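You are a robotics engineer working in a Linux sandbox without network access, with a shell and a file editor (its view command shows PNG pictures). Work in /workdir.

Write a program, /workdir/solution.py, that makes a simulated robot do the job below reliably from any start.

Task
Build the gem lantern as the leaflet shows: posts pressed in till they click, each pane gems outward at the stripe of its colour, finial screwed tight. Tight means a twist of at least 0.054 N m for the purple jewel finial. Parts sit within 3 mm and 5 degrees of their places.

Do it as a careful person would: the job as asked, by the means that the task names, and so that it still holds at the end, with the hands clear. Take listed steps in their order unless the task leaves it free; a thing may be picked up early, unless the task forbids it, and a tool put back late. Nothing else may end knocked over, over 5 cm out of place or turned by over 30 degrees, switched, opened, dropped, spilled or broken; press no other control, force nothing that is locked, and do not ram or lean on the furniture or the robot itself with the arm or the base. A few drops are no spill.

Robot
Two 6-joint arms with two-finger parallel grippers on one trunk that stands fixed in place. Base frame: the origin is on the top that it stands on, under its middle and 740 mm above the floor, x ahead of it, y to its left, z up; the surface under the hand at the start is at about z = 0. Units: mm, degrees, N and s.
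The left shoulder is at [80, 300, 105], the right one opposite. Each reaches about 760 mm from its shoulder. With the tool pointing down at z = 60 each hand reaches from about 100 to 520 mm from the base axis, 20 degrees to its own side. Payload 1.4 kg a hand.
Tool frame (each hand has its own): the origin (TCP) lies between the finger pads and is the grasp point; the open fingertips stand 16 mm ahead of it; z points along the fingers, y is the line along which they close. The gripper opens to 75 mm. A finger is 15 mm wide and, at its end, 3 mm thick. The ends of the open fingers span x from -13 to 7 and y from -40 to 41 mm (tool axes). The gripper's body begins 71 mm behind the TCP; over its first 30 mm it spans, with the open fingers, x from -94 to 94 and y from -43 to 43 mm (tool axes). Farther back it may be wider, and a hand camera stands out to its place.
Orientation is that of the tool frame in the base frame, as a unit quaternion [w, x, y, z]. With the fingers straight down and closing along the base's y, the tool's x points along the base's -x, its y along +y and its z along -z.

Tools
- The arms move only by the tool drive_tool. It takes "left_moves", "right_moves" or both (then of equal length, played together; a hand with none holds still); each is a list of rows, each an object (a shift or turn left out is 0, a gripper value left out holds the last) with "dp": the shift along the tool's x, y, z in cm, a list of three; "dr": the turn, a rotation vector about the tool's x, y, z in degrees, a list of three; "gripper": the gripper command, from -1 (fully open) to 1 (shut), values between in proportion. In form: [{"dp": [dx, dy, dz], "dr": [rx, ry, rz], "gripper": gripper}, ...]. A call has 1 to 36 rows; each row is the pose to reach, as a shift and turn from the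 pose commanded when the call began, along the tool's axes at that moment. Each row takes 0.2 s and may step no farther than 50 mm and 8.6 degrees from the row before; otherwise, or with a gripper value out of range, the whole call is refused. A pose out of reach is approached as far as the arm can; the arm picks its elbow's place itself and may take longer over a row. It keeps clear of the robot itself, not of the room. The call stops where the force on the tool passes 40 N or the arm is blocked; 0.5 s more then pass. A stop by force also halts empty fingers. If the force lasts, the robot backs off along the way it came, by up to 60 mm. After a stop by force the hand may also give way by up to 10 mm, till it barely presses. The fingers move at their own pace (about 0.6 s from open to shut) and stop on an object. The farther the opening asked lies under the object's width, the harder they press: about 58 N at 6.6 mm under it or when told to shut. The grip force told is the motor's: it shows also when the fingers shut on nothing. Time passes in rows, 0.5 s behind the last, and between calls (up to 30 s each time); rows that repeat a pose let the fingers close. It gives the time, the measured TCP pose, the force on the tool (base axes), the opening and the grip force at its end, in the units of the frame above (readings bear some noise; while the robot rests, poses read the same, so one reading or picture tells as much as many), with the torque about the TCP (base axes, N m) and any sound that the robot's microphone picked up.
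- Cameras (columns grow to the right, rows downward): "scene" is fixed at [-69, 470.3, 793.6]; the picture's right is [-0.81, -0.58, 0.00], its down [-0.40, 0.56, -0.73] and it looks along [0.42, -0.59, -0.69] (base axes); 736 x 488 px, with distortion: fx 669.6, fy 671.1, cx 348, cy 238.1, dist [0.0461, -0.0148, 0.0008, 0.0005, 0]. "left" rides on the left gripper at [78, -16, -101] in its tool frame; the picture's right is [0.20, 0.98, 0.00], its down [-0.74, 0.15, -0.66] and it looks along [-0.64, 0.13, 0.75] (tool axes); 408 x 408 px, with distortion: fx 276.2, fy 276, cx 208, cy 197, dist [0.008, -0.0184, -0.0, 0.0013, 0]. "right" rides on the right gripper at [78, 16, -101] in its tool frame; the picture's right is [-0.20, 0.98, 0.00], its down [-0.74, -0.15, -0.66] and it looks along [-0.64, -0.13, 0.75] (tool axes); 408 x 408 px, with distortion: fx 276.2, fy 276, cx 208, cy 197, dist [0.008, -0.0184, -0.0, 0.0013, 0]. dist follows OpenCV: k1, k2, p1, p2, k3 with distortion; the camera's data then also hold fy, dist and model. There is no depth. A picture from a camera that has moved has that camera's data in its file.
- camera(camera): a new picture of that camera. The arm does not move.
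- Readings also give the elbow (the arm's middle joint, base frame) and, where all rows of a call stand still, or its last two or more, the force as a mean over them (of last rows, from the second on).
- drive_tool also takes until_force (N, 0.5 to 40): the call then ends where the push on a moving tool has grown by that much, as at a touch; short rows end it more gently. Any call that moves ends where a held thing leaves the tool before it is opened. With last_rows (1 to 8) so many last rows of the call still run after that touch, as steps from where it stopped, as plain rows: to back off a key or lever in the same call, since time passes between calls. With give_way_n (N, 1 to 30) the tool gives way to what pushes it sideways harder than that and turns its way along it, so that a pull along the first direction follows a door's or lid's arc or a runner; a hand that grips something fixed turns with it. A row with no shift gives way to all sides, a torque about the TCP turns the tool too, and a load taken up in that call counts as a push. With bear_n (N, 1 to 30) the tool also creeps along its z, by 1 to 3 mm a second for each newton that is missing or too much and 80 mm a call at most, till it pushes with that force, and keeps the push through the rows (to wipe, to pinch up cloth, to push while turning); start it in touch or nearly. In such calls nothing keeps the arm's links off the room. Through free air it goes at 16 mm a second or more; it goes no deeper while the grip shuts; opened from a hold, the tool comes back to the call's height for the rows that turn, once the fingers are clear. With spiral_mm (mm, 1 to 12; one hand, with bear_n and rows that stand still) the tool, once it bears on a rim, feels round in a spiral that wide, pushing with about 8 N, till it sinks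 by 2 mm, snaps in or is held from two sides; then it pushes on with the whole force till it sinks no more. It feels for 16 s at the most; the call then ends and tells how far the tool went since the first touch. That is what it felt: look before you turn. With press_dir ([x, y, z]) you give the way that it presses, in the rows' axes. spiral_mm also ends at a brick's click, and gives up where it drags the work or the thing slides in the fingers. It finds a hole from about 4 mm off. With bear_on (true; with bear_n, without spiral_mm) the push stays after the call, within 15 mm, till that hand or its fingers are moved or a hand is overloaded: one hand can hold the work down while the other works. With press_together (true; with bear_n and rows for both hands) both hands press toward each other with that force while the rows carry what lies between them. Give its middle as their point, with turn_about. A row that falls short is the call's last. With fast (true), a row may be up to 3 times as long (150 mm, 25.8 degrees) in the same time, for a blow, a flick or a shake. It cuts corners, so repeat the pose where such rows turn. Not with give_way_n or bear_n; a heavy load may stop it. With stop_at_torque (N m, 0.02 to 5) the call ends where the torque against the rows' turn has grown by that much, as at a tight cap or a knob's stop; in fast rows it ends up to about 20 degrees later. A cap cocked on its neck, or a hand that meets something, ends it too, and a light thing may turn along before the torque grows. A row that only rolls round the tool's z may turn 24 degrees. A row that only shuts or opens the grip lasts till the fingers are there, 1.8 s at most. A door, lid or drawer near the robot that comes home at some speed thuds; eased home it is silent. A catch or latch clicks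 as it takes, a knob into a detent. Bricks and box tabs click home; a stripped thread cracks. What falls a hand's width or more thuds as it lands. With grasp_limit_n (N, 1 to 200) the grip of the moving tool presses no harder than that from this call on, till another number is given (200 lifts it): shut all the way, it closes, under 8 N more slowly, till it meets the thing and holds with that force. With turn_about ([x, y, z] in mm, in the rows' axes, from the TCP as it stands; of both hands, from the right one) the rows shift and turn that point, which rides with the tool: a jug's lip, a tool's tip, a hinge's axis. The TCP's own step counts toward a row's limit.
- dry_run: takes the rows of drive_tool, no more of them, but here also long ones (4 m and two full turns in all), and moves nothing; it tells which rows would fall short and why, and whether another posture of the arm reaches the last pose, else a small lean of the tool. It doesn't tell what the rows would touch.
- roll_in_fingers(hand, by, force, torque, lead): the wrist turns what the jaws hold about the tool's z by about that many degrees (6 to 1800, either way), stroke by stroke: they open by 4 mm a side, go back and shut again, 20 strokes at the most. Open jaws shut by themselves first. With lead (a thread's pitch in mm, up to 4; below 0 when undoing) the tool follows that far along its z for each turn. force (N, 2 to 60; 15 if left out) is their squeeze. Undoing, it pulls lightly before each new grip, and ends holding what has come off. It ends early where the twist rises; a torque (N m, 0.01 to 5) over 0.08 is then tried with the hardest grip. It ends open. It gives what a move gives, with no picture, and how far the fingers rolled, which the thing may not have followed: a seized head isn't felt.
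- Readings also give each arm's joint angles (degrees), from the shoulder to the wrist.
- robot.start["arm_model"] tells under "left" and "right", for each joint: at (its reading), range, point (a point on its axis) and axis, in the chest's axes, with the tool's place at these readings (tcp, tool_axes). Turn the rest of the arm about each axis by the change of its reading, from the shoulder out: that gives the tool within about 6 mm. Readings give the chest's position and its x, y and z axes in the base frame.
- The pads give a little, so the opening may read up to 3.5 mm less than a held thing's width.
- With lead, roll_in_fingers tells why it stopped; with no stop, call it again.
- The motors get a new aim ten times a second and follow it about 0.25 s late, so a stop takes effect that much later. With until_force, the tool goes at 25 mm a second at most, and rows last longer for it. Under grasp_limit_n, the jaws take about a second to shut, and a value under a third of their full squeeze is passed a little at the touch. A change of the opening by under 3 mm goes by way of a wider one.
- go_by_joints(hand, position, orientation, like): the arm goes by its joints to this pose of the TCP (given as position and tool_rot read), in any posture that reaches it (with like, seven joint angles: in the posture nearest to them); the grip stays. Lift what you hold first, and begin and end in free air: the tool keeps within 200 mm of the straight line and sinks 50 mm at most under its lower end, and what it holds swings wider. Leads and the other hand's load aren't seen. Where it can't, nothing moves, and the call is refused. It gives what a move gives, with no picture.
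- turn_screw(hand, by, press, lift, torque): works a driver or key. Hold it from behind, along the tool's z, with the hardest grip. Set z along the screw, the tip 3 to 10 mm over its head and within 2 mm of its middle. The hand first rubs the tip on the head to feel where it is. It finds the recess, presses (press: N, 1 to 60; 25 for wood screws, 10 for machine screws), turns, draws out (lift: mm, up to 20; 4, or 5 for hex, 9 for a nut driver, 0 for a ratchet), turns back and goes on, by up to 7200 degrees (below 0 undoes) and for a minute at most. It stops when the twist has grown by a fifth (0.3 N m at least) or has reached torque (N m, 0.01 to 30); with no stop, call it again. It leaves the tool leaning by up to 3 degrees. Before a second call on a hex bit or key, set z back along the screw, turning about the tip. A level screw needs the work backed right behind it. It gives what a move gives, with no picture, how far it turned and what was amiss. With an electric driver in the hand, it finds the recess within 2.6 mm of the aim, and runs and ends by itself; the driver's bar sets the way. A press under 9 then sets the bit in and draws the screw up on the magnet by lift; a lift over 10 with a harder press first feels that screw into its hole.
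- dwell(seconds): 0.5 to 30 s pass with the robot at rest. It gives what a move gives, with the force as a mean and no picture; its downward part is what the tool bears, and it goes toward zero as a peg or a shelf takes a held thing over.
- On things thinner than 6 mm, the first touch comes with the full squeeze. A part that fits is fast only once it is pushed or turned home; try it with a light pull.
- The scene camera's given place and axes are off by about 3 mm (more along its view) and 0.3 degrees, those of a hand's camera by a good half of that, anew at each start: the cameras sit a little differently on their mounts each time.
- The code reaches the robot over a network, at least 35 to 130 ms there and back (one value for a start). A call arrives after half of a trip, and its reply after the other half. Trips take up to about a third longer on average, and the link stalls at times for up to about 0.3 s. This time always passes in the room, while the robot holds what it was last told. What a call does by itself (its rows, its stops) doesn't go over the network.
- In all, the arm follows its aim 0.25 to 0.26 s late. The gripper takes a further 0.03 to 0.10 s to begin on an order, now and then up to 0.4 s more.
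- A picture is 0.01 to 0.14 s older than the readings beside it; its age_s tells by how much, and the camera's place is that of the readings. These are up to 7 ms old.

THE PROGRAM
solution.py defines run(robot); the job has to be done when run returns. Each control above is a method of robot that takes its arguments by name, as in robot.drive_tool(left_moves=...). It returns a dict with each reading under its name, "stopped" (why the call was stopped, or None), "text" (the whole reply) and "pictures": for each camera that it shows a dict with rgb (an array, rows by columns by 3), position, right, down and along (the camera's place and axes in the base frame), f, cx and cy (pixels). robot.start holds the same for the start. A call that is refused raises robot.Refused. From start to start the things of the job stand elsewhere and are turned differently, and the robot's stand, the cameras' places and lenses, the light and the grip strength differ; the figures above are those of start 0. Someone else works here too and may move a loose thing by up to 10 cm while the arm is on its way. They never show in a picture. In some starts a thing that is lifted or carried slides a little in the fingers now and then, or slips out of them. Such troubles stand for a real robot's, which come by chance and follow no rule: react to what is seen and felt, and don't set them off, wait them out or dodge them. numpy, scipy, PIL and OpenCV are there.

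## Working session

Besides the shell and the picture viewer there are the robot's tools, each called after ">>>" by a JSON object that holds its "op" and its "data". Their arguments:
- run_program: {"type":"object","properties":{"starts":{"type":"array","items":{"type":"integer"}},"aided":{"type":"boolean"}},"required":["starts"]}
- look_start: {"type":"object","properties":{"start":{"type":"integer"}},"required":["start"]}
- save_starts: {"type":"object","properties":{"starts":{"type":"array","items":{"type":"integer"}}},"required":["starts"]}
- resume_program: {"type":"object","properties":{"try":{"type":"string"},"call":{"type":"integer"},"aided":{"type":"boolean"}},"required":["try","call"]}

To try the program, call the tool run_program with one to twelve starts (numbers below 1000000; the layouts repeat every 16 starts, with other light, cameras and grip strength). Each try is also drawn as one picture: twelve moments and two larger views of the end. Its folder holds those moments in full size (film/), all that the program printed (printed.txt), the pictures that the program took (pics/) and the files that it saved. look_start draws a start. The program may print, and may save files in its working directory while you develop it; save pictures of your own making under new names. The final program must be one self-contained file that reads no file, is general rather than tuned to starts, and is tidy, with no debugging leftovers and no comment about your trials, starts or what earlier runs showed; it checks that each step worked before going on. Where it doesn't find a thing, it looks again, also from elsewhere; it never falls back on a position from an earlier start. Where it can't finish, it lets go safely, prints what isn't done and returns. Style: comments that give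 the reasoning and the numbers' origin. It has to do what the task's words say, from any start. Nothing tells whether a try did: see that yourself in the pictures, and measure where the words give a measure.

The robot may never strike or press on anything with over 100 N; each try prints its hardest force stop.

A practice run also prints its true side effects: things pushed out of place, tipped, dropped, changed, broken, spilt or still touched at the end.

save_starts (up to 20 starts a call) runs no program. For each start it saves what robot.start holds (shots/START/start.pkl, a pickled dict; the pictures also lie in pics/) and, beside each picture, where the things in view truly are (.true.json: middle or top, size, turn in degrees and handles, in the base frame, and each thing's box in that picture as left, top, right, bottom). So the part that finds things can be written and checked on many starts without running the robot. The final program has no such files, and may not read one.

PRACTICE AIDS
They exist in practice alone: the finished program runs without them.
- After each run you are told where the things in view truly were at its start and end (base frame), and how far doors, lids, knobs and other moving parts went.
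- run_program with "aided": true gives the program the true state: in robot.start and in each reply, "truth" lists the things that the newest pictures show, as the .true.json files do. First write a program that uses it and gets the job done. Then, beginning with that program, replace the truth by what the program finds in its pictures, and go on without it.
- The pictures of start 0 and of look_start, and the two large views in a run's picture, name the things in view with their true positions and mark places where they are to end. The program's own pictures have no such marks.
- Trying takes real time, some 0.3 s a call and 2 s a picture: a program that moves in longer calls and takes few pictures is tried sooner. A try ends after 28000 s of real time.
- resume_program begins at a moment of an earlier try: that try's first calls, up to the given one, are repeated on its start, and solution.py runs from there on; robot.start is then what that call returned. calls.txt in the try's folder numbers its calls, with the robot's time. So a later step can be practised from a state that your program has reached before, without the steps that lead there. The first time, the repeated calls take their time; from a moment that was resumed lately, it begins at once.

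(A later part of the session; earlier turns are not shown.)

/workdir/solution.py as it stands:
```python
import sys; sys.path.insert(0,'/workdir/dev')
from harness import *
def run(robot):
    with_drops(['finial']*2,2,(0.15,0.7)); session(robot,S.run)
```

>>> {"op": "run_program", "data": {"starts": [416,417,418,421,423,424,425,426,427,428,429,431], "aided": true}}

```text
start 416: the program ran to its end; ended at 1070 s after 521 calls; force stops 0; side effects: none; picture: runs/062_start416/film.png
truly, at the start (base frame, mm): battery candle middle [415.0, -174.0, 38.0], turned 106.0 degrees; blue gem pane middle [403.0, 105.0, 58.0], turned -90.0 degrees; yellow gem pane middle [403.0, -15.0, 58.0], turned -90.0 degrees; green gem pane middle [403.0, -395.0, 58.0], turned -90.0 degrees; red gem pane middle [403.0, -515.0, 58.0], turned -90.0 degrees; black lantern roof middle [219.0, -448.0, 40.0], turned -41.0 degrees; grooved corner post middle [260.0, 110.0, 70.0], turned -90.0 degrees; grooved corner post middle [260.0, 60.0, 70.0], turned -90.0 degrees; grooved corner post middle [260.0, 10.0, 70.0], turned -90.0 degrees; grooved corner post middle [260.0, -40.0, 70.0], turned -90.0 degrees; purple jewel finial middle [236.0, -593.0, 25.0], turned 171.0 degrees; white washing basket middle [415.0, 340.0, 30.0], turned -90.0 degrees; pink t-shirt middle [314.0, 335.0, 36.0], its own corners (two of the hem, then the upper outer ends) [[307.0, 399.0, 5.0], [294.0, 367.0, 6.0], [333.0, 257.0, 5.0], [282.0, 413.0, 6.0]], the middle of its top edge [346.0, 394.0, 37.0], 20% lying open; black lantern plinth middle [310.0, -205.0, 21.0], turned -90.0 degrees; lantern project board middle [345.0, -205.0, 16.0], turned -90.0 degrees; yellow t-shirt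 middle [558.0, 335.0, 36.0], its own corners (two of the hem, then the upper outer ends) [[551.0, 399.0, 5.0], [538.0, 367.0, 6.0], [577.0, 257.0, 5.0], [526.0, 413.0, 6.0]], the middle of its top edge [590.0, 394.0, 37.0], 20% lying open
truly, at the end (base frame, mm): yellow gem pane middle [310.0, -159.0, 82.0], turned 180.0 degrees; red gem pane middle [264.0, -204.0, 82.0], turned -90.0 degrees; black lantern roof middle [310.0, -205.0, 156.0], turned -91.0 degrees; grooved corner post middle [265.0, -160.0, 77.0], turned -180.0 degrees; grooved corner post middle [355.0, -160.0, 77.0], turned 0.0 degrees; grooved corner post middle [265.0, -250.0, 77.0], turned 180.0 degrees; purple jewel finial middle [310.0, -205.0, 195.0], turned 129.0 degrees; pink t-shirt middle [314.0, 335.0, 36.0], its own corners (two of the hem, then the upper outer ends) [[307.0, 399.0, 5.0], [294.0, 367.0, 6.0], [333.0, 257.0, 5.0], [282.0, 413.0, 6.0]], the middle of its top edge [346.0, 394.0, 37.0], 20% lying open; black lantern plinth middle [310.0, -205.0, 21.0], turned -90.0 degrees; white washing basket middle [415.0, 340.0, 30.0], turned -90.0 degrees; lantern project board middle [345.0, -205.0, 16.0], turned -90.0 degrees; yellow t-shirt middle [558.0, 335.0, 36.0], its own corners (two of the hem, then the upper outer ends) [[551.0, 399.0, 5.0], [538.0, 367.0, 6.0], [577.0, 257.0, 5.0], [526.0, 413.0, 6.0]], the middle of its top edge [590.0, 394.0, 37.0], 20% lying open
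346 Lost the finial; looking for it
385 Lost the finial; looking for it
519 The finial bears a twist of 0.19 N m
521 Done: the lantern is built
calls 521 real 1162 cpu 84

start 417: the program ran to its end; ended at 795 s after 405 calls; force stops 0; side effects: none; picture: runs/062_start417/film.png
truly, at the start (base frame, mm): battery candle middle [426.0, -183.0, 38.0], turned 34.0 degrees; blue gem pane middle [403.0, 105.0, 58.0], turned -90.0 degrees; yellow gem pane middle [403.0, -15.0, 58.0], turned -90.0 degrees; green gem pane middle [403.0, -395.0, 58.0], turned -90.0 degrees; red gem pane middle [403.0, -515.0, 58.0], turned -90.0 degrees; black lantern roof middle [164.0, -487.0, 37.0], turned -64.0 degrees; grooved corner post middle [260.0, 110.0, 70.0], turned -90.0 degrees; grooved corner post middle [260.0, 60.0, 70.0], turned -90.0 degrees; grooved corner post middle [260.0, 10.0, 70.0], turned -90.0 degrees; grooved corner post middle [260.0, -40.0, 70.0], turned -90.0 degrees; purple jewel finial middle [307.0, -572.0, 25.0], turned 126.0 degrees; white washing basket middle [415.0, 340.0, 30.0], turned -90.0 degrees; pink t-shirt middle [314.0, 335.0, 36.0], its own corners (two of the hem, then the upper outer ends) [[307.0, 399.0, 5.0], [294.0, 367.0, 6.0], [333.0, 257.0, 5.0], [282.0, 413.0, 6.0]], the middle of its top edge [346.0, 394.0, 37.0], 20% lying open; black lantern plinth middle [310.0, -205.0, 21.0], turned -90.0 degrees; lantern project board middle [345.0, -205.0, 16.0], turned -90.0 degrees; yellow t-shirt middle [558.0, 335.0, 36.0], its own corners (two of the hem, then the upper outer ends) [[551.0, 399.0, 5.0], [538.0, 367.0, 6.0], [577.0, 257.0, 5.0], [526.0, 413.0, 6.0]], the middle of its top edge [590.0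, 394.0, 37.0], 20% lying open
truly, at the end (base frame, mm): yellow gem pane middle [309.0, -159.0, 82.0], turned 180.0 degrees; red gem pane middle [264.0, -205.0, 82.0], turned -90.0 degrees; black lantern roof middle [310.0, -205.0, 156.0], turned 0.0 degrees; grooved corner post middle [265.0, -160.0, 77.0], turned -180.0 degrees; grooved corner post middle [355.0, -160.0, 77.0], turned -180.0 degrees; grooved corner post middle [265.0, -250.0, 77.0], turned -180.0 degrees; purple jewel finial middle [204.0, -244.0, 14.0], turned 52.0 degrees; pink t-shirt middle [314.0, 335.0, 36.0], its own corners (two of the hem, then the upper outer ends) [[307.0, 399.0, 5.0], [294.0, 367.0, 6.0], [333.0, 257.0, 5.0], [282.0, 413.0, 6.0]], the middle of its top edge [346.0, 394.0, 37.0], 20% lying open; black lantern plinth middle [310.0, -205.0, 21.0], turned -90.0 degrees; white washing basket middle [415.0, 340.0, 30.0], turned -90.0 degrees; lantern project board middle [345.0, -205.0, 16.0], turned -90.0 degrees
319 Lost the roof; looking for it
368 Lost the finial; looking for it
391 Lost the finial; looking for it
400 Neither hand can take the finial to its place
402 The right hand finds no clear way
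403 The right hand finds no clear way
404 Neither hand can take the finial to its place
405 Gave up: neither hand can take the finial to its place
405 Not done: finial
calls 405 real 904 cpu 126

start 418: the program ran to its end; ended at 1113 s after 548 calls; force stops 0; side effects: none; picture: runs/062_start418/film.png
truly, at the start (base frame, mm): battery candle middle [421.0, -270.0, 38.0], turned 31.0 degrees; blue gem pane middle [403.0, 105.0, 58.0], turned -90.0 degrees; yellow gem pane middle [403.0, -15.0, 58.0], turned -90.0 degrees; green gem pane middle [403.0, -395.0, 58.0], turned -90.0 degrees; red gem pane middle [403.0, -515.0, 58.0], turned -90.0 degrees; black lantern roof middle [302.0, -390.0, 40.0], turned -81.0 degrees; grooved corner post middle [260.0, 110.0, 70.0], turned -90.0 degrees; grooved corner post middle [260.0, 60.0, 70.0], turned -90.0 degrees; grooved corner post middle [260.0, 10.0, 70.0], turned -90.0 degrees; grooved corner post middle [260.0, -40.0, 70.0], turned -90.0 degrees; purple jewel finial middle [301.0, -552.0, 25.0], turned -172.0 degrees; white washing basket middle [415.0, 340.0, 30.0], turned -90.0 degrees; pink t-shirt middle [314.0, 335.0, 36.0], its own corners (two of the hem, then the upper outer ends) [[307.0, 399.0, 5.0], [294.0, 367.0, 6.0], [333.0, 257.0, 5.0], [282.0, 413.0, 6.0]], the middle of its top edge [346.0, 394.0, 37.0], 20% lying open; yellow t-shirt middle [558.0, 335.0, 36.0], its own corners (two of the hem, then the upper outer ends) [[551.0, 399.0, 5.0], [538.0, 367.0, 6.0], [577.0, 257.0, 5.0], [526.0, 413.0, 6.0]], the middle of its top edge [590.0, 394.0, 37.0], 20% lying open; black lantern plinth middle [310.0, -205.0, 21.0], turned -90.0 degrees; lantern project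 board middle [345.0, -205.0, 16.0], turned -90.0 degrees
truly, at the end (base frame, mm): blue gem pane middle [355.0, -205.0, 82.0], turned 90.0 degrees; red gem pane middle [263.0, -206.0, 82.0], turned -90.0 degrees; black lantern roof middle [310.0, -205.0, 156.0], turned -91.0 degrees; grooved corner post middle [265.0, -160.0, 77.0], turned 180.0 degrees; grooved corner post middle [264.0, -250.0, 77.0], turned 179.0 degrees; purple jewel finial middle [310.0, -205.0, 195.0], turned 97.0 degrees; pink t-shirt middle [314.0, 335.0, 36.0], its own corners (two of the hem, then the upper outer ends) [[307.0, 399.0, 5.0], [294.0, 367.0, 6.0], [333.0, 257.0, 5.0], [282.0, 413.0, 6.0]], the middle of its top edge [346.0, 394.0, 37.0], 20% lying open; black lantern plinth middle [310.0, -205.0, 21.0], turned -90.0 degrees; white washing basket middle [415.0, 340.0, 30.0], turned -90.0 degrees; lantern project board middle [345.0, -205.0, 16.0], turned -90.0 degrees
315 Lost the roof; looking for it
364 Lost the finial; looking for it
387 Lost the finial; looking for it
546 The finial bears a twist of 0.18 N m
548 Done: the lantern is built
calls 548 real 1234 cpu 98

start 421: the program ran to its end; ended at 1011 s after 499 calls; force stops 0; side effects: none; picture: runs/062_start421/film.png
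truly, at the start (base frame, mm): battery candle middle [300.0, -109.0, 38.0], turned 178.0 degrees; blue gem pane middle [403.0, 355.0, 58.0], turned -90.0 degrees; yellow gem pane middle [403.0, 235.0, 58.0], turned -90.0 degrees; green gem pane middle [403.0, -145.0, 58.0], turned -90.0 degrees; red gem pane middle [403.0, -265.0, 58.0], turned -90.0 degrees; black lantern roof middle [277.0, -227.0, 40.0], turned 93.0 degrees; grooved corner post middle [260.0, 360.0, 70.0], turned -90.0 degrees; grooved corner post middle [260.0, 310.0, 70.0], turned -90.0 degrees; grooved corner post middle [260.0, 260.0, 70.0], turned -90.0 degrees; grooved corner post middle [260.0, 210.0, 70.0], turned -90.0 degrees; purple jewel finial middle [314.0, -338.0, 25.0], turned -116.0 degrees; lantern project board middle [345.0, 45.0, 16.0], turned -90.0 degrees; black lantern plinth middle [310.0, 45.0, 21.0], turned -90.0 degrees; white washing basket middle [415.0, 590.0, 30.0], turned -90.0 degrees; pink t-shirt middle [314.0, 585.0, 36.0], its own corners (two of the hem, then the upper outer ends) [[307.0, 649.0, 5.0], [294.0, 617.0, 6.0], [333.0, 507.0, 5.0], [282.0, 663.0, 6.0]], the middle of its top edge [346.0, 644.0, 37.0], 20% lying open; gem lantern leaflet middle [614.0, 45.0, 133.0], turned -86.0 degrees
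truly, at the end (base frame, mm): green gem pane middle [309.0, -1.0, 82.0], turned 0.0 degrees; red gem pane middle [264.0, 46.0, 82.0], turned -90.0 degrees; black lantern roof middle [310.0, 45.0, 156.0], turned -1.0 degrees; grooved corner post middle [265.0, 90.0, 77.0], turned 179.0 degrees; grooved corner post middle [265.0, 0.0, 77.0], turned 180.0 degrees; grooved corner post middle [355.0, 0.0, 77.0], turned -90.0 degrees; purple jewel finial middle [310.0, 45.0, 195.0], turned -98.0 degrees; pink t-shirt middle [314.0, 585.0, 36.0], its own corners (two of the hem, then the upper outer ends) [[307.0, 649.0, 5.0], [294.0, 617.0, 6.0], [333.0, 507.0, 5.0], [282.0, 663.0, 6.0]], the middle of its top edge [346.0, 644.0, 37.0], 20% lying open; white washing basket middle [415.0, 590.0, 30.0], turned -90.0 degrees
349 Lost the finial; looking for it
371 Lost the finial; looking for it
497 The finial bears a twist of 0.12 N m
499 Done: the lantern is built
calls 499 real 1123 cpu 79

start 423: the program ran to its end; ended at 1143 s after 565 calls; force stops 0; side effects: none; picture: runs/062_start423/film.png
truly, at the start (base frame, mm): battery candle middle [252.0, -677.0, 29.0], turned 60.0 degrees; blue gem pane middle [403.0, 105.0, 58.0], turned -90.0 degrees; yellow gem pane middle [403.0, -15.0, 58.0], turned -90.0 degrees; green gem pane middle [403.0, -395.0, 58.0], turned -90.0 degrees; red gem pane middle [403.0, -515.0, 58.0], turned -90.0 degrees; black lantern roof middle [196.0, -509.0, 38.0], turned -156.0 degrees; grooved corner post middle [260.0, 110.0, 70.0], turned -90.0 degrees; grooved corner post middle [260.0, 60.0, 70.0], turned -90.0 degrees; grooved corner post middle [260.0, 10.0, 70.0], turned -90.0 degrees; grooved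 corner post middle [260.0, -40.0, 70.0], turned -90.0 degrees; purple jewel finial middle [311.0, -569.0, 25.0], turned 45.0 degrees; white washing basket middle [415.0, 340.0, 30.0], turned -90.0 degrees; pink t-shirt middle [314.0, 335.0, 36.0], its own corners (two of the hem, then the upper outer ends) [[307.0, 399.0, 5.0], [294.0, 367.0, 6.0], [333.0, 257.0, 5.0], [282.0, 413.0, 6.0]], the middle of its top edge [346.0, 394.0, 37.0], 20% lying open; black lantern plinth middle [310.0, -205.0, 21.0], turned -90.0 degrees; lantern project board middle [345.0, -205.0, 16.0], turned -90.0 degrees; yellow t-shirt middle [558.0, 335.0, 36.0], its own corners (two of the hem, then the upper outer ends) [[551.0, 399.0, 5.0], [538.0, 367.0, 6.0], [577.0, 257.0, 5.0], [526.0, 413.0, 6.0]], the middle of its top edge [590.0, 394.0, 37.0], 20% lying open
truly, at the end (base frame, mm): blue gem pane middle [356.0, -206.0, 82.0], turned 90.0 degrees; red gem pane middle [264.0, -205.0, 82.0], turned -91.0 degrees; black lantern roof middle [310.0, -205.0, 156.0], turned -1.0 degrees; grooved corner post middle [265.0, -160.0, 77.0], turned -179.0 degrees; grooved corner post middle [355.0, -160.0, 77.0], turned 180.0 degrees; grooved corner post middle [265.0, -250.0, 77.0], turned 179.0 degrees; purple jewel finial middle [310.0, -205.0, 195.0], turned 68.0 degrees; pink t-shirt middle [314.0, 335.0, 36.0], its own corners (two of the hem, then the upper outer ends) [[307.0, 399.0, 5.0], [294.0, 367.0, 6.0], [333.0, 257.0, 5.0], [282.0, 413.0, 6.0]], the middle of its top edge [346.0, 394.0, 37.0], 20% lying open; white washing basket middle [415.0, 340.0, 30.0], turned -90.0 degrees; black lantern plinth middle [310.0, -205.0, 21.0], turned -90.0 degrees; lantern project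 board middle [345.0, -205.0, 16.0], turned -90.0 degrees; yellow t-shirt middle [558.0, 335.0, 36.0], its own corners (two of the hem, then the upper outer ends) [[551.0, 399.0, 5.0], [538.0, 367.0, 6.0], [577.0, 257.0, 5.0], [526.0, 413.0, 6.0]], the middle of its top edge [590.0, 394.0, 37.0], 20% lying open
374 Lost the finial; looking for it
399 Lost the finial; looking for it
422 Lost the finial; looking for it
563 The finial bears a twist of 0.13 N m
565 Done: the lantern is built
calls 565 real 1194 cpu 108

start 424: the program ran to its end; ended at 1046 s after 502 calls; force stops 0; side effects: none; picture: runs/062_start424/film.png
truly, at the start (base frame, mm): battery candle middle [417.0, -162.0, 38.0], turned -175.0 degrees; blue gem pane middle [403.0, 105.0, 58.0], turned -90.0 degrees; yellow gem pane middle [403.0, -15.0, 58.0], turned -90.0 degrees; green gem pane middle [403.0, -395.0, 58.0], turned -90.0 degrees; red gem pane middle [403.0, -515.0, 58.0], turned -90.0 degrees; black lantern roof middle [189.0, -377.0, 38.0], turned 100.0 degrees; grooved corner post middle [260.0, 110.0, 70.0], turned -90.0 degrees; grooved corner post middle [260.0, 60.0, 70.0], turned -90.0 degrees; grooved corner post middle [260.0, 10.0, 70.0], turned -90.0 degrees; grooved corner post middle [260.0, -40.0, 70.0], turned -90.0 degrees; purple jewel finial middle [189.0, -584.0, 16.0], turned -33.0 degrees; white washing basket middle [415.0, 340.0, 30.0], turned -90.0 degrees; pink t-shirt middle [314.0, 335.0, 36.0], its own corners (two of the hem, then the upper outer ends) [[307.0, 399.0, 5.0], [294.0, 367.0, 6.0], [333.0, 257.0, 5.0], [282.0, 413.0, 6.0]], the middle of its top edge [346.0, 394.0, 37.0], 20% lying open; black lantern plinth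 middle [310.0, -205.0, 21.0], turned -90.0 degrees; lantern project board middle [345.0, -205.0, 16.0], turned -90.0 degrees; yellow t-shirt middle [558.0, 335.0, 36.0], its own corners (two of the hem, then the upper outer ends) [[551.0, 399.0, 5.0], [538.0, 367.0, 6.0], [577.0, 257.0, 5.0], [526.0, 413.0, 6.0]], the middle of its top edge [590.0, 394.0, 37.0], 20% lying open
truly, at the end (base frame, mm): blue gem pane middle [356.0, -205.0, 82.0], turned 90.0 degrees; red gem pane middle [263.0, -205.0, 82.0], turned -90.0 degrees; black lantern roof middle [310.0, -205.0, 156.0], turned 179.0 degrees; grooved corner post middle [265.0, -160.0, 77.0], turned -179.0 degrees; grooved corner post middle [265.0, -250.0, 77.0], turned 179.0 degrees; purple jewel finial middle [310.0, -205.0, 195.0], turned 6.0 degrees; pink t-shirt middle [314.0, 335.0, 36.0], its own corners (two of the hem, then the upper outer ends) [[307.0, 399.0, 5.0], [294.0, 367.0, 6.0], [333.0, 257.0, 5.0], [282.0, 413.0, 6.0]], the middle of its top edge [346.0, 394.0, 37.0], 20% lying open; white washing basket middle [415.0, 340.0, 30.0], turned -90.0 degrees; black lantern plinth middle [310.0, -205.0, 21.0], turned -90.0 degrees; lantern project board middle [345.0, -205.0, 16.0], turned -90.0 degrees; yellow t-shirt middle [558.0, 335.0, 36.0], its own corners (two of the hem, then the upper outer ends) [[551.0, 399.0, 5.0], [538.0, 367.0, 6.0], [577.0, 257.0, 5.0], [526.0, 413.0, 6.0]], the middle of its top edge [590.0, 394.0, 37.0], 20% lying open
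342 Lost the finial; looking for it
370 Lost the finial; looking for it
500 The finial bears a twist of 0.19 N m
502 Done: the lantern is built
calls 502 real 1100 cpu 82

start 425: the program ran to its end; ended at 734 s after 389 calls; force stops 0; side effects: none; picture: runs/062_start425/film.png
truly, at the start (base frame, mm): battery candle middle [468.0, -86.0, 38.0], turned 178.0 degrees; blue gem pane middle [403.0, 105.0, 58.0], turned -90.0 degrees; yellow gem pane middle [403.0, -15.0, 58.0], turned -90.0 degrees; green gem pane middle [403.0, -395.0, 58.0], turned -90.0 degrees; red gem pane middle [403.0, -515.0, 58.0], turned -90.0 degrees; black lantern roof middle [233.0, -427.0, 40.0], turned 45.0 degrees; grooved corner post middle [260.0, 110.0, 70.0], turned -90.0 degrees; grooved corner post middle [260.0, 60.0, 70.0], turned -90.0 degrees; grooved corner post middle [260.0, 10.0, 70.0], turned -90.0 degrees; grooved corner post middle [260.0, -40.0, 70.0], turned -90.0 degrees; purple jewel finial middle [297.0, -644.0, 16.0], turned 155.0 degrees; white washing basket middle [415.0, 340.0, 30.0], turned -90.0 degrees; pink t-shirt middle [314.0, 335.0, 36.0], its own corners (two of the hem, then the upper outer ends) [[307.0, 399.0, 5.0], [294.0, 367.0, 6.0], [333.0, 257.0, 5.0], [282.0, 413.0, 6.0]], the middle of its top edge [346.0, 394.0, 37.0], 20% lying open; black lantern plinth middle [310.0, -205.0, 21.0], turned -90.0 degrees; lantern project board middle [345.0, -205.0, 16.0], turned -90.0 degrees; yellow t-shirt middle [558.0, 335.0, 36.0], its own corners (two of the hem, then the upper outer ends) [[551.0, 399.0, 5.0], [538.0, 367.0, 6.0], [577.0, 257.0, 5.0], [526.0, 413.0, 6.0]], the middle of its top edge [590.0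, 394.0, 37.0], 20% lying open
truly, at the end (base frame, mm): blue gem pane middle [360.0, -205.0, 82.0], turned 90.0 degrees; black lantern roof middle [314.0, -205.0, 156.0], turned 91.0 degrees; grooved corner post middle [268.0, -161.0, 77.0], turned -179.0 degrees; grooved corner post middle [358.0, -160.0, 77.0], turned -179.0 degrees; grooved corner post middle [269.0, -251.0, 77.0], turned -179.0 degrees; purple jewel finial middle [389.0, -453.0, 22.0], turned 138.0 degrees; pink t-shirt middle [314.0, 335.0, 36.0], its own corners (two of the hem, then the upper outer ends) [[307.0, 399.0, 5.0], [294.0, 367.0, 6.0], [333.0, 257.0, 5.0], [282.0, 413.0, 6.0]], the middle of its top edge [346.0, 394.0, 37.0], 20% lying open; black lantern plinth middle [314.0, -206.0, 21.0], turned -89.0 degrees; white washing basket middle [415.0, 340.0, 30.0], turned -90.0 degrees; lantern project board middle [349.0, -205.0, 16.0], turned -90.0 degrees
353 Lost the finial; looking for it
375 Lost the finial; looking for it
380 Neither hand can take the finial to its place
381 Neither hand can take the finial to its place
382 Neither hand can take the finial to its place
383 Neither hand can take the finial to its place
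388 Gave up: neither hand can take the finial to its place
389 Not done: finial
calls 389 real 787 cpu 95

start 426: the program ran to its end; ended at 1401 s after 735 calls; force stops 0; side effects: none; picture: runs/062_start426/film.png
truly, at the start (base frame, mm): battery candle middle [438.0, -303.0, 38.0], turned 157.0 degrees; blue gem pane middle [403.0, 105.0, 58.0], turned -90.0 degrees; yellow gem pane middle [403.0, -15.0, 58.0], turned -90.0 degrees; green gem pane middle [403.0, -395.0, 58.0], turned -90.0 degrees; red gem pane middle [403.0, -515.0, 58.0], turned -90.0 degrees; black lantern roof middle [198.0, -379.0, 38.0], turned -163.0 degrees; grooved corner post middle [260.0, 110.0, 70.0], turned -90.0 degrees; grooved corner post middle [260.0, 60.0, 70.0], turned -90.0 degrees; grooved corner post middle [260.0, 10.0, 70.0], turned -90.0 degrees; grooved corner post middle [260.0, -40.0, 70.0], turned -90.0 degrees; white washing basket middle [415.0, 340.0, 30.0], turned -90.0 degrees; pink t-shirt middle [314.0, 335.0, 36.0], its own corners (two of the hem, then the upper outer ends) [[307.0, 399.0, 5.0], [294.0, 367.0, 6.0], [333.0, 257.0, 5.0], [282.0, 413.0, 6.0]], the middle of its top edge [346.0, 394.0, 37.0], 20% lying open; black lantern plinth middle [310.0, -205.0, 21.0], turned -90.0 degrees; lantern project board middle [345.0, -205.0, 16.0], turned -90.0 degrees; yellow t-shirt middle [558.0, 335.0, 36.0], its own corners (two of the hem, then the upper outer ends) [[551.0, 399.0, 5.0], [538.0, 367.0, 6.0], [577.0, 257.0, 5.0], [526.0, 413.0, 6.0]], the middle of its top edge [590.0, 394.0, 37.0], 20% lying open; gem lantern leaflet middle [605.0, -310.0, 133.0], turned -92.0 degrees
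truly, at the end (base frame, mm): blue gem pane middle [356.0, -204.0, 82.0], turned 90.0 degrees; yellow gem pane middle [310.0, -159.0, 82.0], turned 179.0 degrees; black lantern roof middle [310.0, -205.0, 156.0], turned 179.0 degrees; grooved corner post middle [265.0, -160.0, 77.0], turned 179.0 degrees; grooved corner post middle [355.0, -160.0, 77.0], turned -179.0 degrees; purple jewel finial middle [310.0, -205.0, 195.0], turned 128.0 degrees; pink t-shirt middle [314.0, 335.0, 36.0], its own corners (two of the hem, then the upper outer ends) [[307.0, 399.0, 5.0], [294.0, 367.0, 6.0], [333.0, 257.0, 5.0], [282.0, 413.0, 6.0]], the middle of its top edge [346.0, 394.0, 37.0], 20% lying open; white washing basket middle [415.0, 340.0, 30.0], turned -90.0 degrees; black lantern plinth middle [310.0, -205.0, 21.0], turned -90.0 degrees; lantern project board middle [345.0, -205.0, 16.0], turned -90.0 degrees; yellow t-shirt middle [558.0, 335.0, 36.0], its own corners (two of the hem, then the upper outer ends) [[551.0, 399.0, 5.0], [538.0, 367.0, 6.0], [577.0, 257.0, 5.0], [526.0, 413.0, 6.0]], the middle of its top edge [590.0, 394.0, 37.0], 20% lying open
429 Lost the finial; looking for it
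463 Lost the finial; looking for it
733 The finial bears a twist of 0.23 N m
735 Done: the lantern is built
calls 735 real 1473 cpu 125

start 427: the program ran to its end; ended at 1121 s after 534 calls; force stops 0; side effects: none; picture: runs/062_start427/film.png
truly, at the start (base frame, mm): battery candle middle [169.0, -528.0, 19.0], turned 93.0 degrees; blue gem pane middle [403.0, 105.0, 58.0], turned -90.0 degrees; yellow gem pane middle [403.0, -15.0, 58.0], turned -90.0 degrees; green gem pane middle [403.0, -395.0, 58.0], turned -90.0 degrees; red gem pane middle [403.0, -515.0, 58.0], turned -90.0 degrees; black lantern roof middle [499.0, -504.0, 38.0], turned 162.0 degrees; grooved corner post middle [260.0, 110.0, 70.0], turned -90.0 degrees; grooved corner post middle [260.0, 60.0, 70.0], turned -90.0 degrees; grooved corner post middle [260.0, 10.0, 70.0], turned -90.0 degrees; grooved corner post middle [260.0, -40.0, 70.0], turned -90.0 degrees; purple jewel finial middle [293.0, -595.0, 25.0], turned -132.0 degrees; white washing basket middle [415.0, 340.0, 30.0], turned -90.0 degrees; pink t-shirt middle [314.0, 335.0, 36.0], its own corners (two of the hem, then the upper outer ends) [[307.0, 399.0, 5.0], [294.0, 367.0, 6.0], [333.0, 257.0, 5.0], [282.0, 413.0, 6.0]], the middle of its top edge [346.0, 394.0, 37.0], 20% lying open; black lantern plinth middle [310.0, -205.0, 21.0], turned -90.0 degrees; lantern project board middle [345.0, -205.0, 16.0], turned -90.0 degrees; yellow t-shirt middle [558.0, 335.0, 36.0], its own corners (two of the hem, then the upper outer ends) [[551.0, 399.0, 5.0], [538.0, 367.0, 6.0], [577.0, 257.0, 5.0], [526.0, 413.0, 6.0]], the middle of its top edge [590.0, 394.0, 37.0], 20% lying open
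truly, at the end (base frame, mm): blue gem pane middle [355.0, -205.0, 82.0], turned 90.0 degrees; red gem pane middle [263.0, -204.0, 82.0], turned -90.0 degrees; black lantern roof middle [309.0, -205.0, 156.0], turned 179.0 degrees; grooved corner post middle [265.0, -159.0, 77.0], turned 180.0 degrees; grooved corner post middle [354.0, -250.0, 77.0], turned 180.0 degrees; purple jewel finial middle [309.0, -205.0, 195.0], turned 111.0 degrees; pink t-shirt middle [314.0, 335.0, 36.0], its own corners (two of the hem, then the upper outer ends) [[307.0, 399.0, 5.0], [294.0, 367.0, 6.0], [333.0, 257.0, 5.0], [282.0, 413.0, 6.0]], the middle of its top edge [346.0, 394.0, 37.0], 20% lying open; black lantern plinth middle [309.0, -205.0, 21.0], turned -90.0 degrees; white washing basket middle [415.0, 340.0, 30.0], turned -90.0 degrees; lantern project board middle [345.0, -205.0, 16.0], turned -90.0 degrees; yellow t-shirt middle [558.0, 335.0, 36.0], its own corners (two of the hem, then the upper outer ends) [[551.0, 399.0, 5.0], [538.0, 367.0, 6.0], [577.0, 257.0, 5.0], [526.0, 413.0, 6.0]], the middle of its top edge [590.0, 394.0, 37.0], 20% lying open
367 Lost the finial; looking for it
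390 Lost the finial; looking for it
532 The finial bears a twist of 0.14 N m
534 Done: the lantern is built
calls 534 real 1249 cpu 97

start 428: the program ran to its end; ended at 1086 s after 519 calls; force stops 0; side effects: none; picture: runs/062_start428/film.png
truly, at the start (base frame, mm): battery candle middle [227.0, 153.0, 38.0], turned -175.0 degrees; blue gem pane middle [403.0, 355.0, 58.0], turned -90.0 degrees; yellow gem pane middle [403.0, 235.0, 58.0], turned -90.0 degrees; green gem pane middle [403.0, -145.0, 58.0], turned -90.0 degrees; red gem pane middle [403.0, -265.0, 58.0], turned -90.0 degrees; black lantern roof middle [260.0, -177.0, 40.0], turned -79.0 degrees; grooved corner post middle [260.0, 360.0, 70.0], turned -90.0 degrees; grooved corner post middle [260.0, 310.0, 70.0], turned -90.0 degrees; grooved corner post middle [260.0, 260.0, 70.0], turned -90.0 degrees; grooved corner post middle [260.0, 210.0, 70.0], turned -90.0 degrees; purple jewel finial middle [310.0, -366.0, 16.0], turned -127.0 degrees; lantern project board middle [345.0, 45.0, 16.0], turned -90.0 degrees; black lantern plinth middle [310.0, 45.0, 21.0], turned -90.0 degrees; gem lantern leaflet middle [630.0, -14.0, 133.0], turned -88.0 degrees; white washing basket middle [415.0, 590.0, 30.0], turned -90.0 degrees; yellow t-shirt middle [558.0, 585.0, 36.0], its own corners (two of the hem, then the upper outer ends) [[551.0, 649.0, 5.0], [538.0, 617.0, 6.0], [577.0, 507.0, 5.0], [526.0, 663.0, 6.0]], the middle of its top edge [590.0, 644.0, 37.0], 20% lying open
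truly, at the end (base frame, mm): green gem pane middle [310.0, -1.0, 82.0], turned 0.0 degrees; black lantern roof middle [310.0, 45.0, 156.0], turned -1.0 degrees; grooved corner post middle [265.0, 90.0, 77.0], turned -90.0 degrees; grooved corner post middle [265.0, 0.0, 77.0], turned -180.0 degrees; grooved corner post middle [355.0, 0.0, 77.0], turned -90.0 degrees; purple jewel finial middle [310.0, 45.0, 195.0], turned 171.0 degrees; pink t-shirt middle [314.0, 585.0, 36.0], its own corners (two of the hem, then the upper outer ends) [[307.0, 649.0, 5.0], [294.0, 617.0, 6.0], [333.0, 507.0, 5.0], [282.0, 663.0, 6.0]], the middle of its top edge [346.0, 644.0, 37.0], 20% lying open; white washing basket middle [415.0, 590.0, 30.0], turned -90.0 degrees
351 Lost the finial; looking for it
374 Lost the finial; looking for it
517 The finial bears a twist of 0.16 N m
519 Done: the lantern is built
calls 519 real 1171 cpu 95

start 429: the program ran to its end; ended at 1101 s after 520 calls; force stops 0; side effects: none; picture: runs/062_start429/film.png
truly, at the start (base frame, mm): battery candle middle [234.0, -187.0, 38.0], turned 142.0 degrees; blue gem pane middle [403.0, 255.0, 58.0], turned -90.0 degrees; yellow gem pane middle [403.0, 135.0, 58.0], turned -90.0 degrees; green gem pane middle [403.0, -245.0, 58.0], turned -90.0 degrees; red gem pane middle [403.0, -365.0, 58.0], turned -90.0 degrees; black lantern roof middle [239.0, -346.0, 40.0], turned 17.0 degrees; grooved corner post middle [260.0, 260.0, 70.0], turned -90.0 degrees; grooved corner post middle [260.0, 210.0, 70.0], turned -90.0 degrees; grooved corner post middle [260.0, 160.0, 70.0], turned -90.0 degrees; grooved corner post middle [260.0, 110.0, 70.0], turned -90.0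 degrees; purple jewel finial middle [303.0, -501.0, 16.0], turned 171.0 degrees; white washing basket middle [415.0, 490.0, 30.0], turned -90.0 degrees; pink t-shirt middle [314.0, 485.0, 36.0], its own corners (two of the hem, then the upper outer ends) [[307.0, 549.0, 5.0], [294.0, 517.0, 6.0], [333.0, 407.0, 5.0], [282.0, 563.0, 6.0]], the middle of its top edge [346.0, 544.0, 37.0], 20% lying open; yellow t-shirt middle [558.0, 485.0, 36.0], its own corners (two of the hem, then the upper outer ends) [[551.0, 549.0, 5.0], [538.0, 517.0, 6.0], [577.0, 407.0, 5.0], [526.0, 563.0, 6.0]], the middle of its top edge [590.0, 544.0, 37.0], 20% lying open; black lantern plinth middle [310.0, -55.0, 21.0], turned -90.0 degrees; lantern project board middle [345.0, -55.0, 16.0], turned -90.0 degrees
truly, at the end (base frame, mm): battery candle middle [310.0, -54.0, 54.0], turned 97.0 degrees; blue gem pane middle [356.0, -56.0, 82.0], turned 89.0 degrees; yellow gem pane middle [311.0, -9.0, 82.0], turned 179.0 degrees; green gem pane middle [310.0, -101.0, 82.0], turned -1.0 degrees; red gem pane middle [264.0, -54.0, 82.0], turned -91.0 degrees; black lantern roof middle [310.0, -55.0, 156.0], turned 179.0 degrees; grooved corner post middle [266.0, -10.0, 77.0], turned 179.0 degrees; grooved corner post middle [356.0, -11.0, 77.0], turned -90.0 degrees; grooved corner post middle [265.0, -100.0, 77.0], turned 179.0 degrees; grooved corner post middle [355.0, -101.0, 77.0], turned -2.0 degrees; purple jewel finial middle [310.0, -55.0, 195.0], turned -10.0 degrees; pink t-shirt middle [314.0, 485.0, 36.0], its own corners (two of the hem, then the upper outer ends) [[307.0, 549.0, 5.0], [294.0, 517.0, 6.0], [333.0, 407.0, 5.0], [282.0, 563.0, 6.0]], the middle of its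 top edge [346.0, 544.0, 37.0], 20% lying open; white washing basket middle [415.0, 490.0, 30.0], turned -90.0 degrees; black lantern plinth middle [310.0, -55.0, 21.0], turned -91.0 degrees
139 Lost the post 3; looking for it
376 Lost the finial; looking for it
397 Lost the finial; looking for it
518 The finial bears a twist of 0.18 N m
520 Done: the lantern is built
calls 520 real 1205 cpu 111

start 431: the program ran to its end; ended at 4824 s after 1892 calls; force stops 0; side effects: none; picture: runs/062_start431/film.png
truly, at the start (base frame, mm): battery candle middle [424.0, -312.0, 38.0], turned -104.0 degrees; blue gem pane middle [403.0, 105.0, 58.0], turned -90.0 degrees; yellow gem pane middle [403.0, -15.0, 58.0], turned -90.0 degrees; green gem pane middle [403.0, -395.0, 58.0], turned -90.0 degrees; red gem pane middle [403.0, -515.0, 58.0], turned -90.0 degrees; black lantern roof middle [187.0, -483.0, 38.0], turned 29.0 degrees; grooved corner post middle [260.0, 110.0, 70.0], turned -90.0 degrees; grooved corner post middle [260.0, 60.0, 70.0], turned -90.0 degrees; grooved corner post middle [260.0, 10.0, 70.0], turned -90.0 degrees; grooved corner post middle [260.0, -40.0, 70.0], turned -90.0 degrees; purple jewel finial middle [284.0, -618.0, 16.0], turned 165.0 degrees; white washing basket middle [415.0, 340.0, 30.0], turned -90.0 degrees; pink t-shirt middle [314.0, 335.0, 36.0], its own corners (two of the hem, then the upper outer ends) [[307.0, 399.0, 5.0], [294.0, 367.0, 6.0], [333.0, 257.0, 5.0], [282.0, 413.0, 6.0]], the middle of its top edge [346.0, 394.0, 37.0], 20% lying open; black lantern plinth middle [310.0, -205.0, 21.0], turned -90.0 degrees; lantern project board middle [345.0, -205.0, 16.0], turned -90.0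 degrees; yellow t-shirt middle [558.0, 335.0, 36.0], its own corners (two of the hem, then the upper outer ends) [[551.0, 399.0, 5.0], [538.0, 367.0, 6.0], [577.0, 257.0, 5.0], [526.0, 413.0, 6.0]], the middle of its top edge [590.0, 394.0, 37.0], 20% lying open
truly, at the end (base frame, mm): red gem pane middle [265.0, -205.0, 82.0], turned -90.0 degrees; black lantern roof middle [310.0, -205.0, 156.0], turned -180.0 degrees; grooved corner post middle [265.0, -160.0, 77.0], turned -1.0 degrees; grooved corner post middle [265.0, -250.0, 77.0], turned -91.0 degrees; grooved corner post middle [355.0, -250.0, 77.0], turned -89.0 degrees; purple jewel finial middle [103.0, -352.0, 13.0], turned 94.0 degrees; pink t-shirt middle [314.0, 335.0, 36.0], its own corners (two of the hem, then the upper outer ends) [[307.0, 399.0, 5.0], [294.0, 367.0, 6.0], [333.0, 257.0, 5.0], [282.0, 413.0, 6.0]], the middle of its top edge [346.0, 394.0, 37.0], 20% lying open; black lantern plinth middle [310.0, -205.0, 21.0], turned -90.0 degrees; white washing basket middle [415.0, 340.0, 30.0], turned -90.0 degrees; lantern project board middle [345.0, -205.0, 16.0], turned -90.0 degrees; yellow t-shirt middle [558.0, 335.0, 36.0], its own corners (two of the hem, then the upper outer ends) [[551.0, 399.0, 5.0], [538.0, 367.0, 6.0], [577.0, 257.0, 5.0], [526.0, 413.0, 6.0]], the middle of its top edge [590.0, 394.0, 37.0], 20% lying open
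349 Lost the finial; looking for it
376 Lost the finial; looking for it
572 The finial is nowhere to be seen
749 The finial is nowhere to be seen
921 The finial is nowhere to be seen
1100 The finial is nowhere to be seen
1290 The finial is nowhere to be seen
1488 The finial is nowhere to be seen
1694 The finial is nowhere to be seen
1891 The finial is nowhere to be seen
1891 Gave up: the finial is nowhere to be seen
1892 Not done: roof, finial
calls 1892 real 3159 cpu 201
```

```bash
cd /workdir; cp tmp/solution_059.py solution.py; f() { awk -v a="^$2 " -v b="^$3 " '$0~a,$0~b' runs/062_start$1/out.txt | grep -v -E '^       (plinth|board)' | cut -c1-200; }; echo 417; f 417 312 322; echo 418; f 418 308 318; echo 429; f 429 133 142; echo; grep -n -B3 "TRUE lantern project board" runs/062_start425/out.txt | cut -c1-200
```

```text
417
312 PIC right pick>sight>misses>look
       roof 0.94 [-143.4 -281.6    5.9] r[-3.8 -0.3 26.2] sd[0.1 0.1 0.3 0.1 0.1 0.1] dcam [0.2 0.8 0.1] 
313 R pick>settle>line 3  t573 [ 163.2 -496.3   60.9] F [-0.3  1.1 -0.9] tz -0.01 w 46.7 g0  
314 R pick>settle>line 3  t574 [ 163.7 -495.7   60.8] F [ 0.2 -0.5  0.2] tz 0.01 w 46.7 g0  
315 R pick>grip 6 grasp_limit_n=200 t576 [ 163.6 -496.    60.8] F [-0.2 -0.2 -0. ] tz 0.00 w 27.3 g56  
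316 R lift>bring 10  t578 [ 163.9 -494.2   88.1] F [ 0.2 -0.2 -1.7] tz 0.00 w 27.3 g57  
   TRUE black lantern roof [-146. -280.   64.] -64.0 4
317 R hover>travel>follow 26  t583 [ 305.6 -344.9  208.9] F [0.2 0.  2.4] tz -0.02 w 0.1 g44 STOP stopped in row 16 (right hand): the held thing left the tool; the commanded pose is now the measured o
   TRUE black lantern roof [ -32. -199.   40.] 0.0 0
318 R back_off>grip 3  t584 [ 305.9 -345.   209.2] F [-0.3 -0.  -0.2] tz -0.01 w 46.7 g0  
319 R back_off>line 3  t586 [ 305.6 -345.1  212.1] F [-0.9  0.3 -1.6] tz -0.02 w 46.7 g0  
! Lost the roof; looking for it
320 PIC scene check_loose_parts>check_plinth>look
       finial 0.84 [  -4.8 -366.    10.8] r[ 4.  -1.5  8.3] sd[0.4 0.4 0.9 0.6 0.7 0.6] dcam [-0. -0.  0.] 
       finial 0.84 [  -4.7 -366.    10.8] r[ 4.1 -1.6  7.8] sd[0.6 0.7 1.5 1.1 1.2 1.1] dcam [-0.  0.  0.] 
       finial 0.84 [  -4.9 -366.4   10.8] r[ 4.3 -0.4  5.7] sd[0.8 0.9 1.8 1.6 1.6 2. ] dcam [-0.  0.  0.] 
321 R check_loose_parts>find>confirm>close_ups>look_at>follow 16  t590 [ 224.4 -211.3  263.7] F [ 0.4 -0.5  0.3] tz 0.01 w 75.0 g0  
322 PIC right check_loose_parts>find>confirm>close_ups>look_at>look
418
308 R release>grip 3  t566 [ 308.  -246.7  103.9] F [ 0.8 -0.1  1.4] tz -0.03 w 16.7 g0  
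309 R release>line 11  t568 [ 310.  -246.5  158.2] F [-1.   0.  -1.2] tz 0.02 w 16.7 g0  
310 PIC right release>sight>misses>look
       green pane 0.92 [ -0.1 -44.8  33.7] r[ -0.   -0.7 -90. ] sd[0.9 0.6 0.8 0.3 1.  0.4] dcam [-0. -0. -0.] 
SEATED green pane True 0.45 [-0.2  0.2  0.7] r[ 0.7 -0.  -0.2]
SEATED green pane True 0.45 [-0.2  0.2  0.7] r[ 0.7 -0.  -0.2]
311 PIC scene check_loose_parts>check_plinth>look
       roof 0.93 [  -8.1 -185.2    9. ] r[ 0.5 -0.3  8.6] sd[0.2 0.1 0.7 0.1 0.2 0.1] dcam [-0. -0.  0.] 
       finial 0.77 [  -7.3 -348.2   10.8] r[-4.9  3.2 30.4] sd[0.4 0.3 1.  0.6 0.8 0.7] dcam [ 0. -0.  0.] 
       finial 0.77 [  -7.1 -348.2   10.8] r[-5.5  3.5 30.7] sd[0.6 0.6 1.5 1.1 1.2 1.1] dcam [ 0. -0.  0.] 
       finial 0.78 [  -6.9 -347.8   10.9] r[-6.5  2.6 39.8] sd[0.8 0.8 1.8 1.5 1.7 2.2] dcam [ 0. -0. -0.] 
CK 311
PLAN roof [('right', 0.7, 15)]
312 R pick>travel>follow 14  t572 [ 301.9 -391.9   99.3] F [-1.   0.4 -0.3] tz 0.00 w 46.2 g0  
   TRUE black lantern roof [   0. -245.   40.] -88.0 0
313 PIC right pick>sight>misses>look
       roof 0.09 [  -8.1 -185.2    9. ] r[ 0.5 -0.3  8.6] sd[0.2 0.1 0.7 0.1 0.2 0.1] dcam [0. 0. 0.] 
       roof 0.19 [  -8.1 -185.2    9. ] r[ 0.5 -0.3  8.6] sd[1.2 1.2 1.4 1.2 1.2 1.2] dcam [0. 0. 0.] 
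       roof 0.27 [  -8.1 -185.2    9. ] r[ 0.5 -0.3  8.6] sd[6.  6.  1.7 2.  2.  8. ] dcam [0. 0. 0.] 
314 R back_off>grip 3  t574 [ 302.  -391.9   99.3] F [-0.8  0.3 -0.6] tz 0.01 w 46.2 g0  
315 R back_off>line 3  t575 [ 302.  -391.9   99.3] F [-0.9  0.4 -0.3] tz 0.00 w 46.2 g0  
! Lost the roof; looking for it
316 PIC scene check_loose_parts>check_plinth>look
       finial 0.80 [  -7.2 -348.2   10.8] r[-5.1  3.4 30.6] sd[0.4 0.3 1.  0.6 0.8 0.6] dcam [ 0.  -0.   0.1] 
       finial 0.80 [  -7.2 -348.    10.8] r[-5.6  3.5 31.3] sd[0.6 0.6 1.5 1.1 1.2 1.1] dcam [ 0. -0. -0.] 
       finial 0.81 [  -6.8 -348.    10.9] r[-6.6  3.6 34.2] sd[0.8 0.7 1.8 1.4 1.7 1.8] dcam [ 0. -0. -0.] 
317 R check_loose_parts>find>confirm>close_ups>look_at>follow 16  t579 [ 307.3 -393.   138.5] F [-1.2  0.4 -0.7] tz 0.03 w 75.2 g0  
318 PIC right check_loose_parts>find>confirm>close_ups>look_at>look
429
133 L pick>settle>line 3  t264 [258.7 224.5 111.3] F [ 0.6 -0.8  0.7] tz 0.01 w 34.3 g0  
134 L pick>settle>line 3  t265 [258.5 223.8 111.3] F [ 0.9 -0.2  1. ] tz 0.04 w 34.3 g0  
135 L pick>grip 6 grasp_limit_n=200 t267 [258.7 223.9 111.1] F [-0.5  0.4 -0.1] tz 0.01 w 17.6 g60  
136 L lift>bring 10  t269 [259.8 223.4 139.3] F [-0.9  0.1 -1.2] tz 0.01 w 17.6 g60  
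137 L seat_post>hover>travel>follow 13  t272 [355.4  20.2 149.5] F [ 1.3 -1.7  0. ] tz -0.01 w 0.1 g44 STOP stopped in row 12 (left hand): the held thing left the tool; the commanded pose is now the m
138 L back_off>grip 3  t274 [355.8  20.3 149.9] F [-0.8  0.3 -0.5] tz -0.01 w 33.9 g0  
139 L back_off>line 3  t275 [356.3  20.7 155.6] F [-2.   1.9 -1.3] tz 0.02 w 33.9 g0  
! Lost the post 3; looking for it
140 PIC scene check_loose_parts>check_plinth>look
       roof 0.91 [ -78.  -290.4    9.8] r[-0.4 -0.4 22.4] sd[1.  0.8 1.8 1.9 1.6 0.9] dcam [-0.  0.  0.] 
       finial 0.86 [  -6.4 -446.5    0.9] r[-2.9  1.   2. ] sd[0.6 0.4 1.  1.  1.3 1.1] dcam [ 0. -0. -0.] 
       finial 0.86 [  -6.6 -446.8    0.9] r[-3.   1.2  2. ] sd[0.8 0.6 1.5 1.3 1.6 1.3] dcam [ 0. -0. -0.] 
       finial 0.86 [  -6.7 -447.1    1. ] r[-2.9  1.8  1.4] sd[1.  0.7 1.8 1.6 2.  2. ] dcam [ 0. -0. -0.] 
141 L check_loose_parts>find>confirm>close_ups>look_at>follow 19  t279 [358.4  74.6 191.1] F [ 0.2 -0.1  0.3] tz -0.04 w 74.8 g0  
142 PIC left check_loose_parts>find>confirm>close_ups>look_at>look

1006-   TRUE black lantern roof [  4.   0. 156.] 91.0 0
1007-   TRUE purple jewel finial [  79. -248.   22.] 138.0 90
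1008-   TRUE black lantern plinth [ 4. -1. 21.] -89.0 0
1009:   TRUE lantern project board [35.  0. 16.] -90.0 0
```

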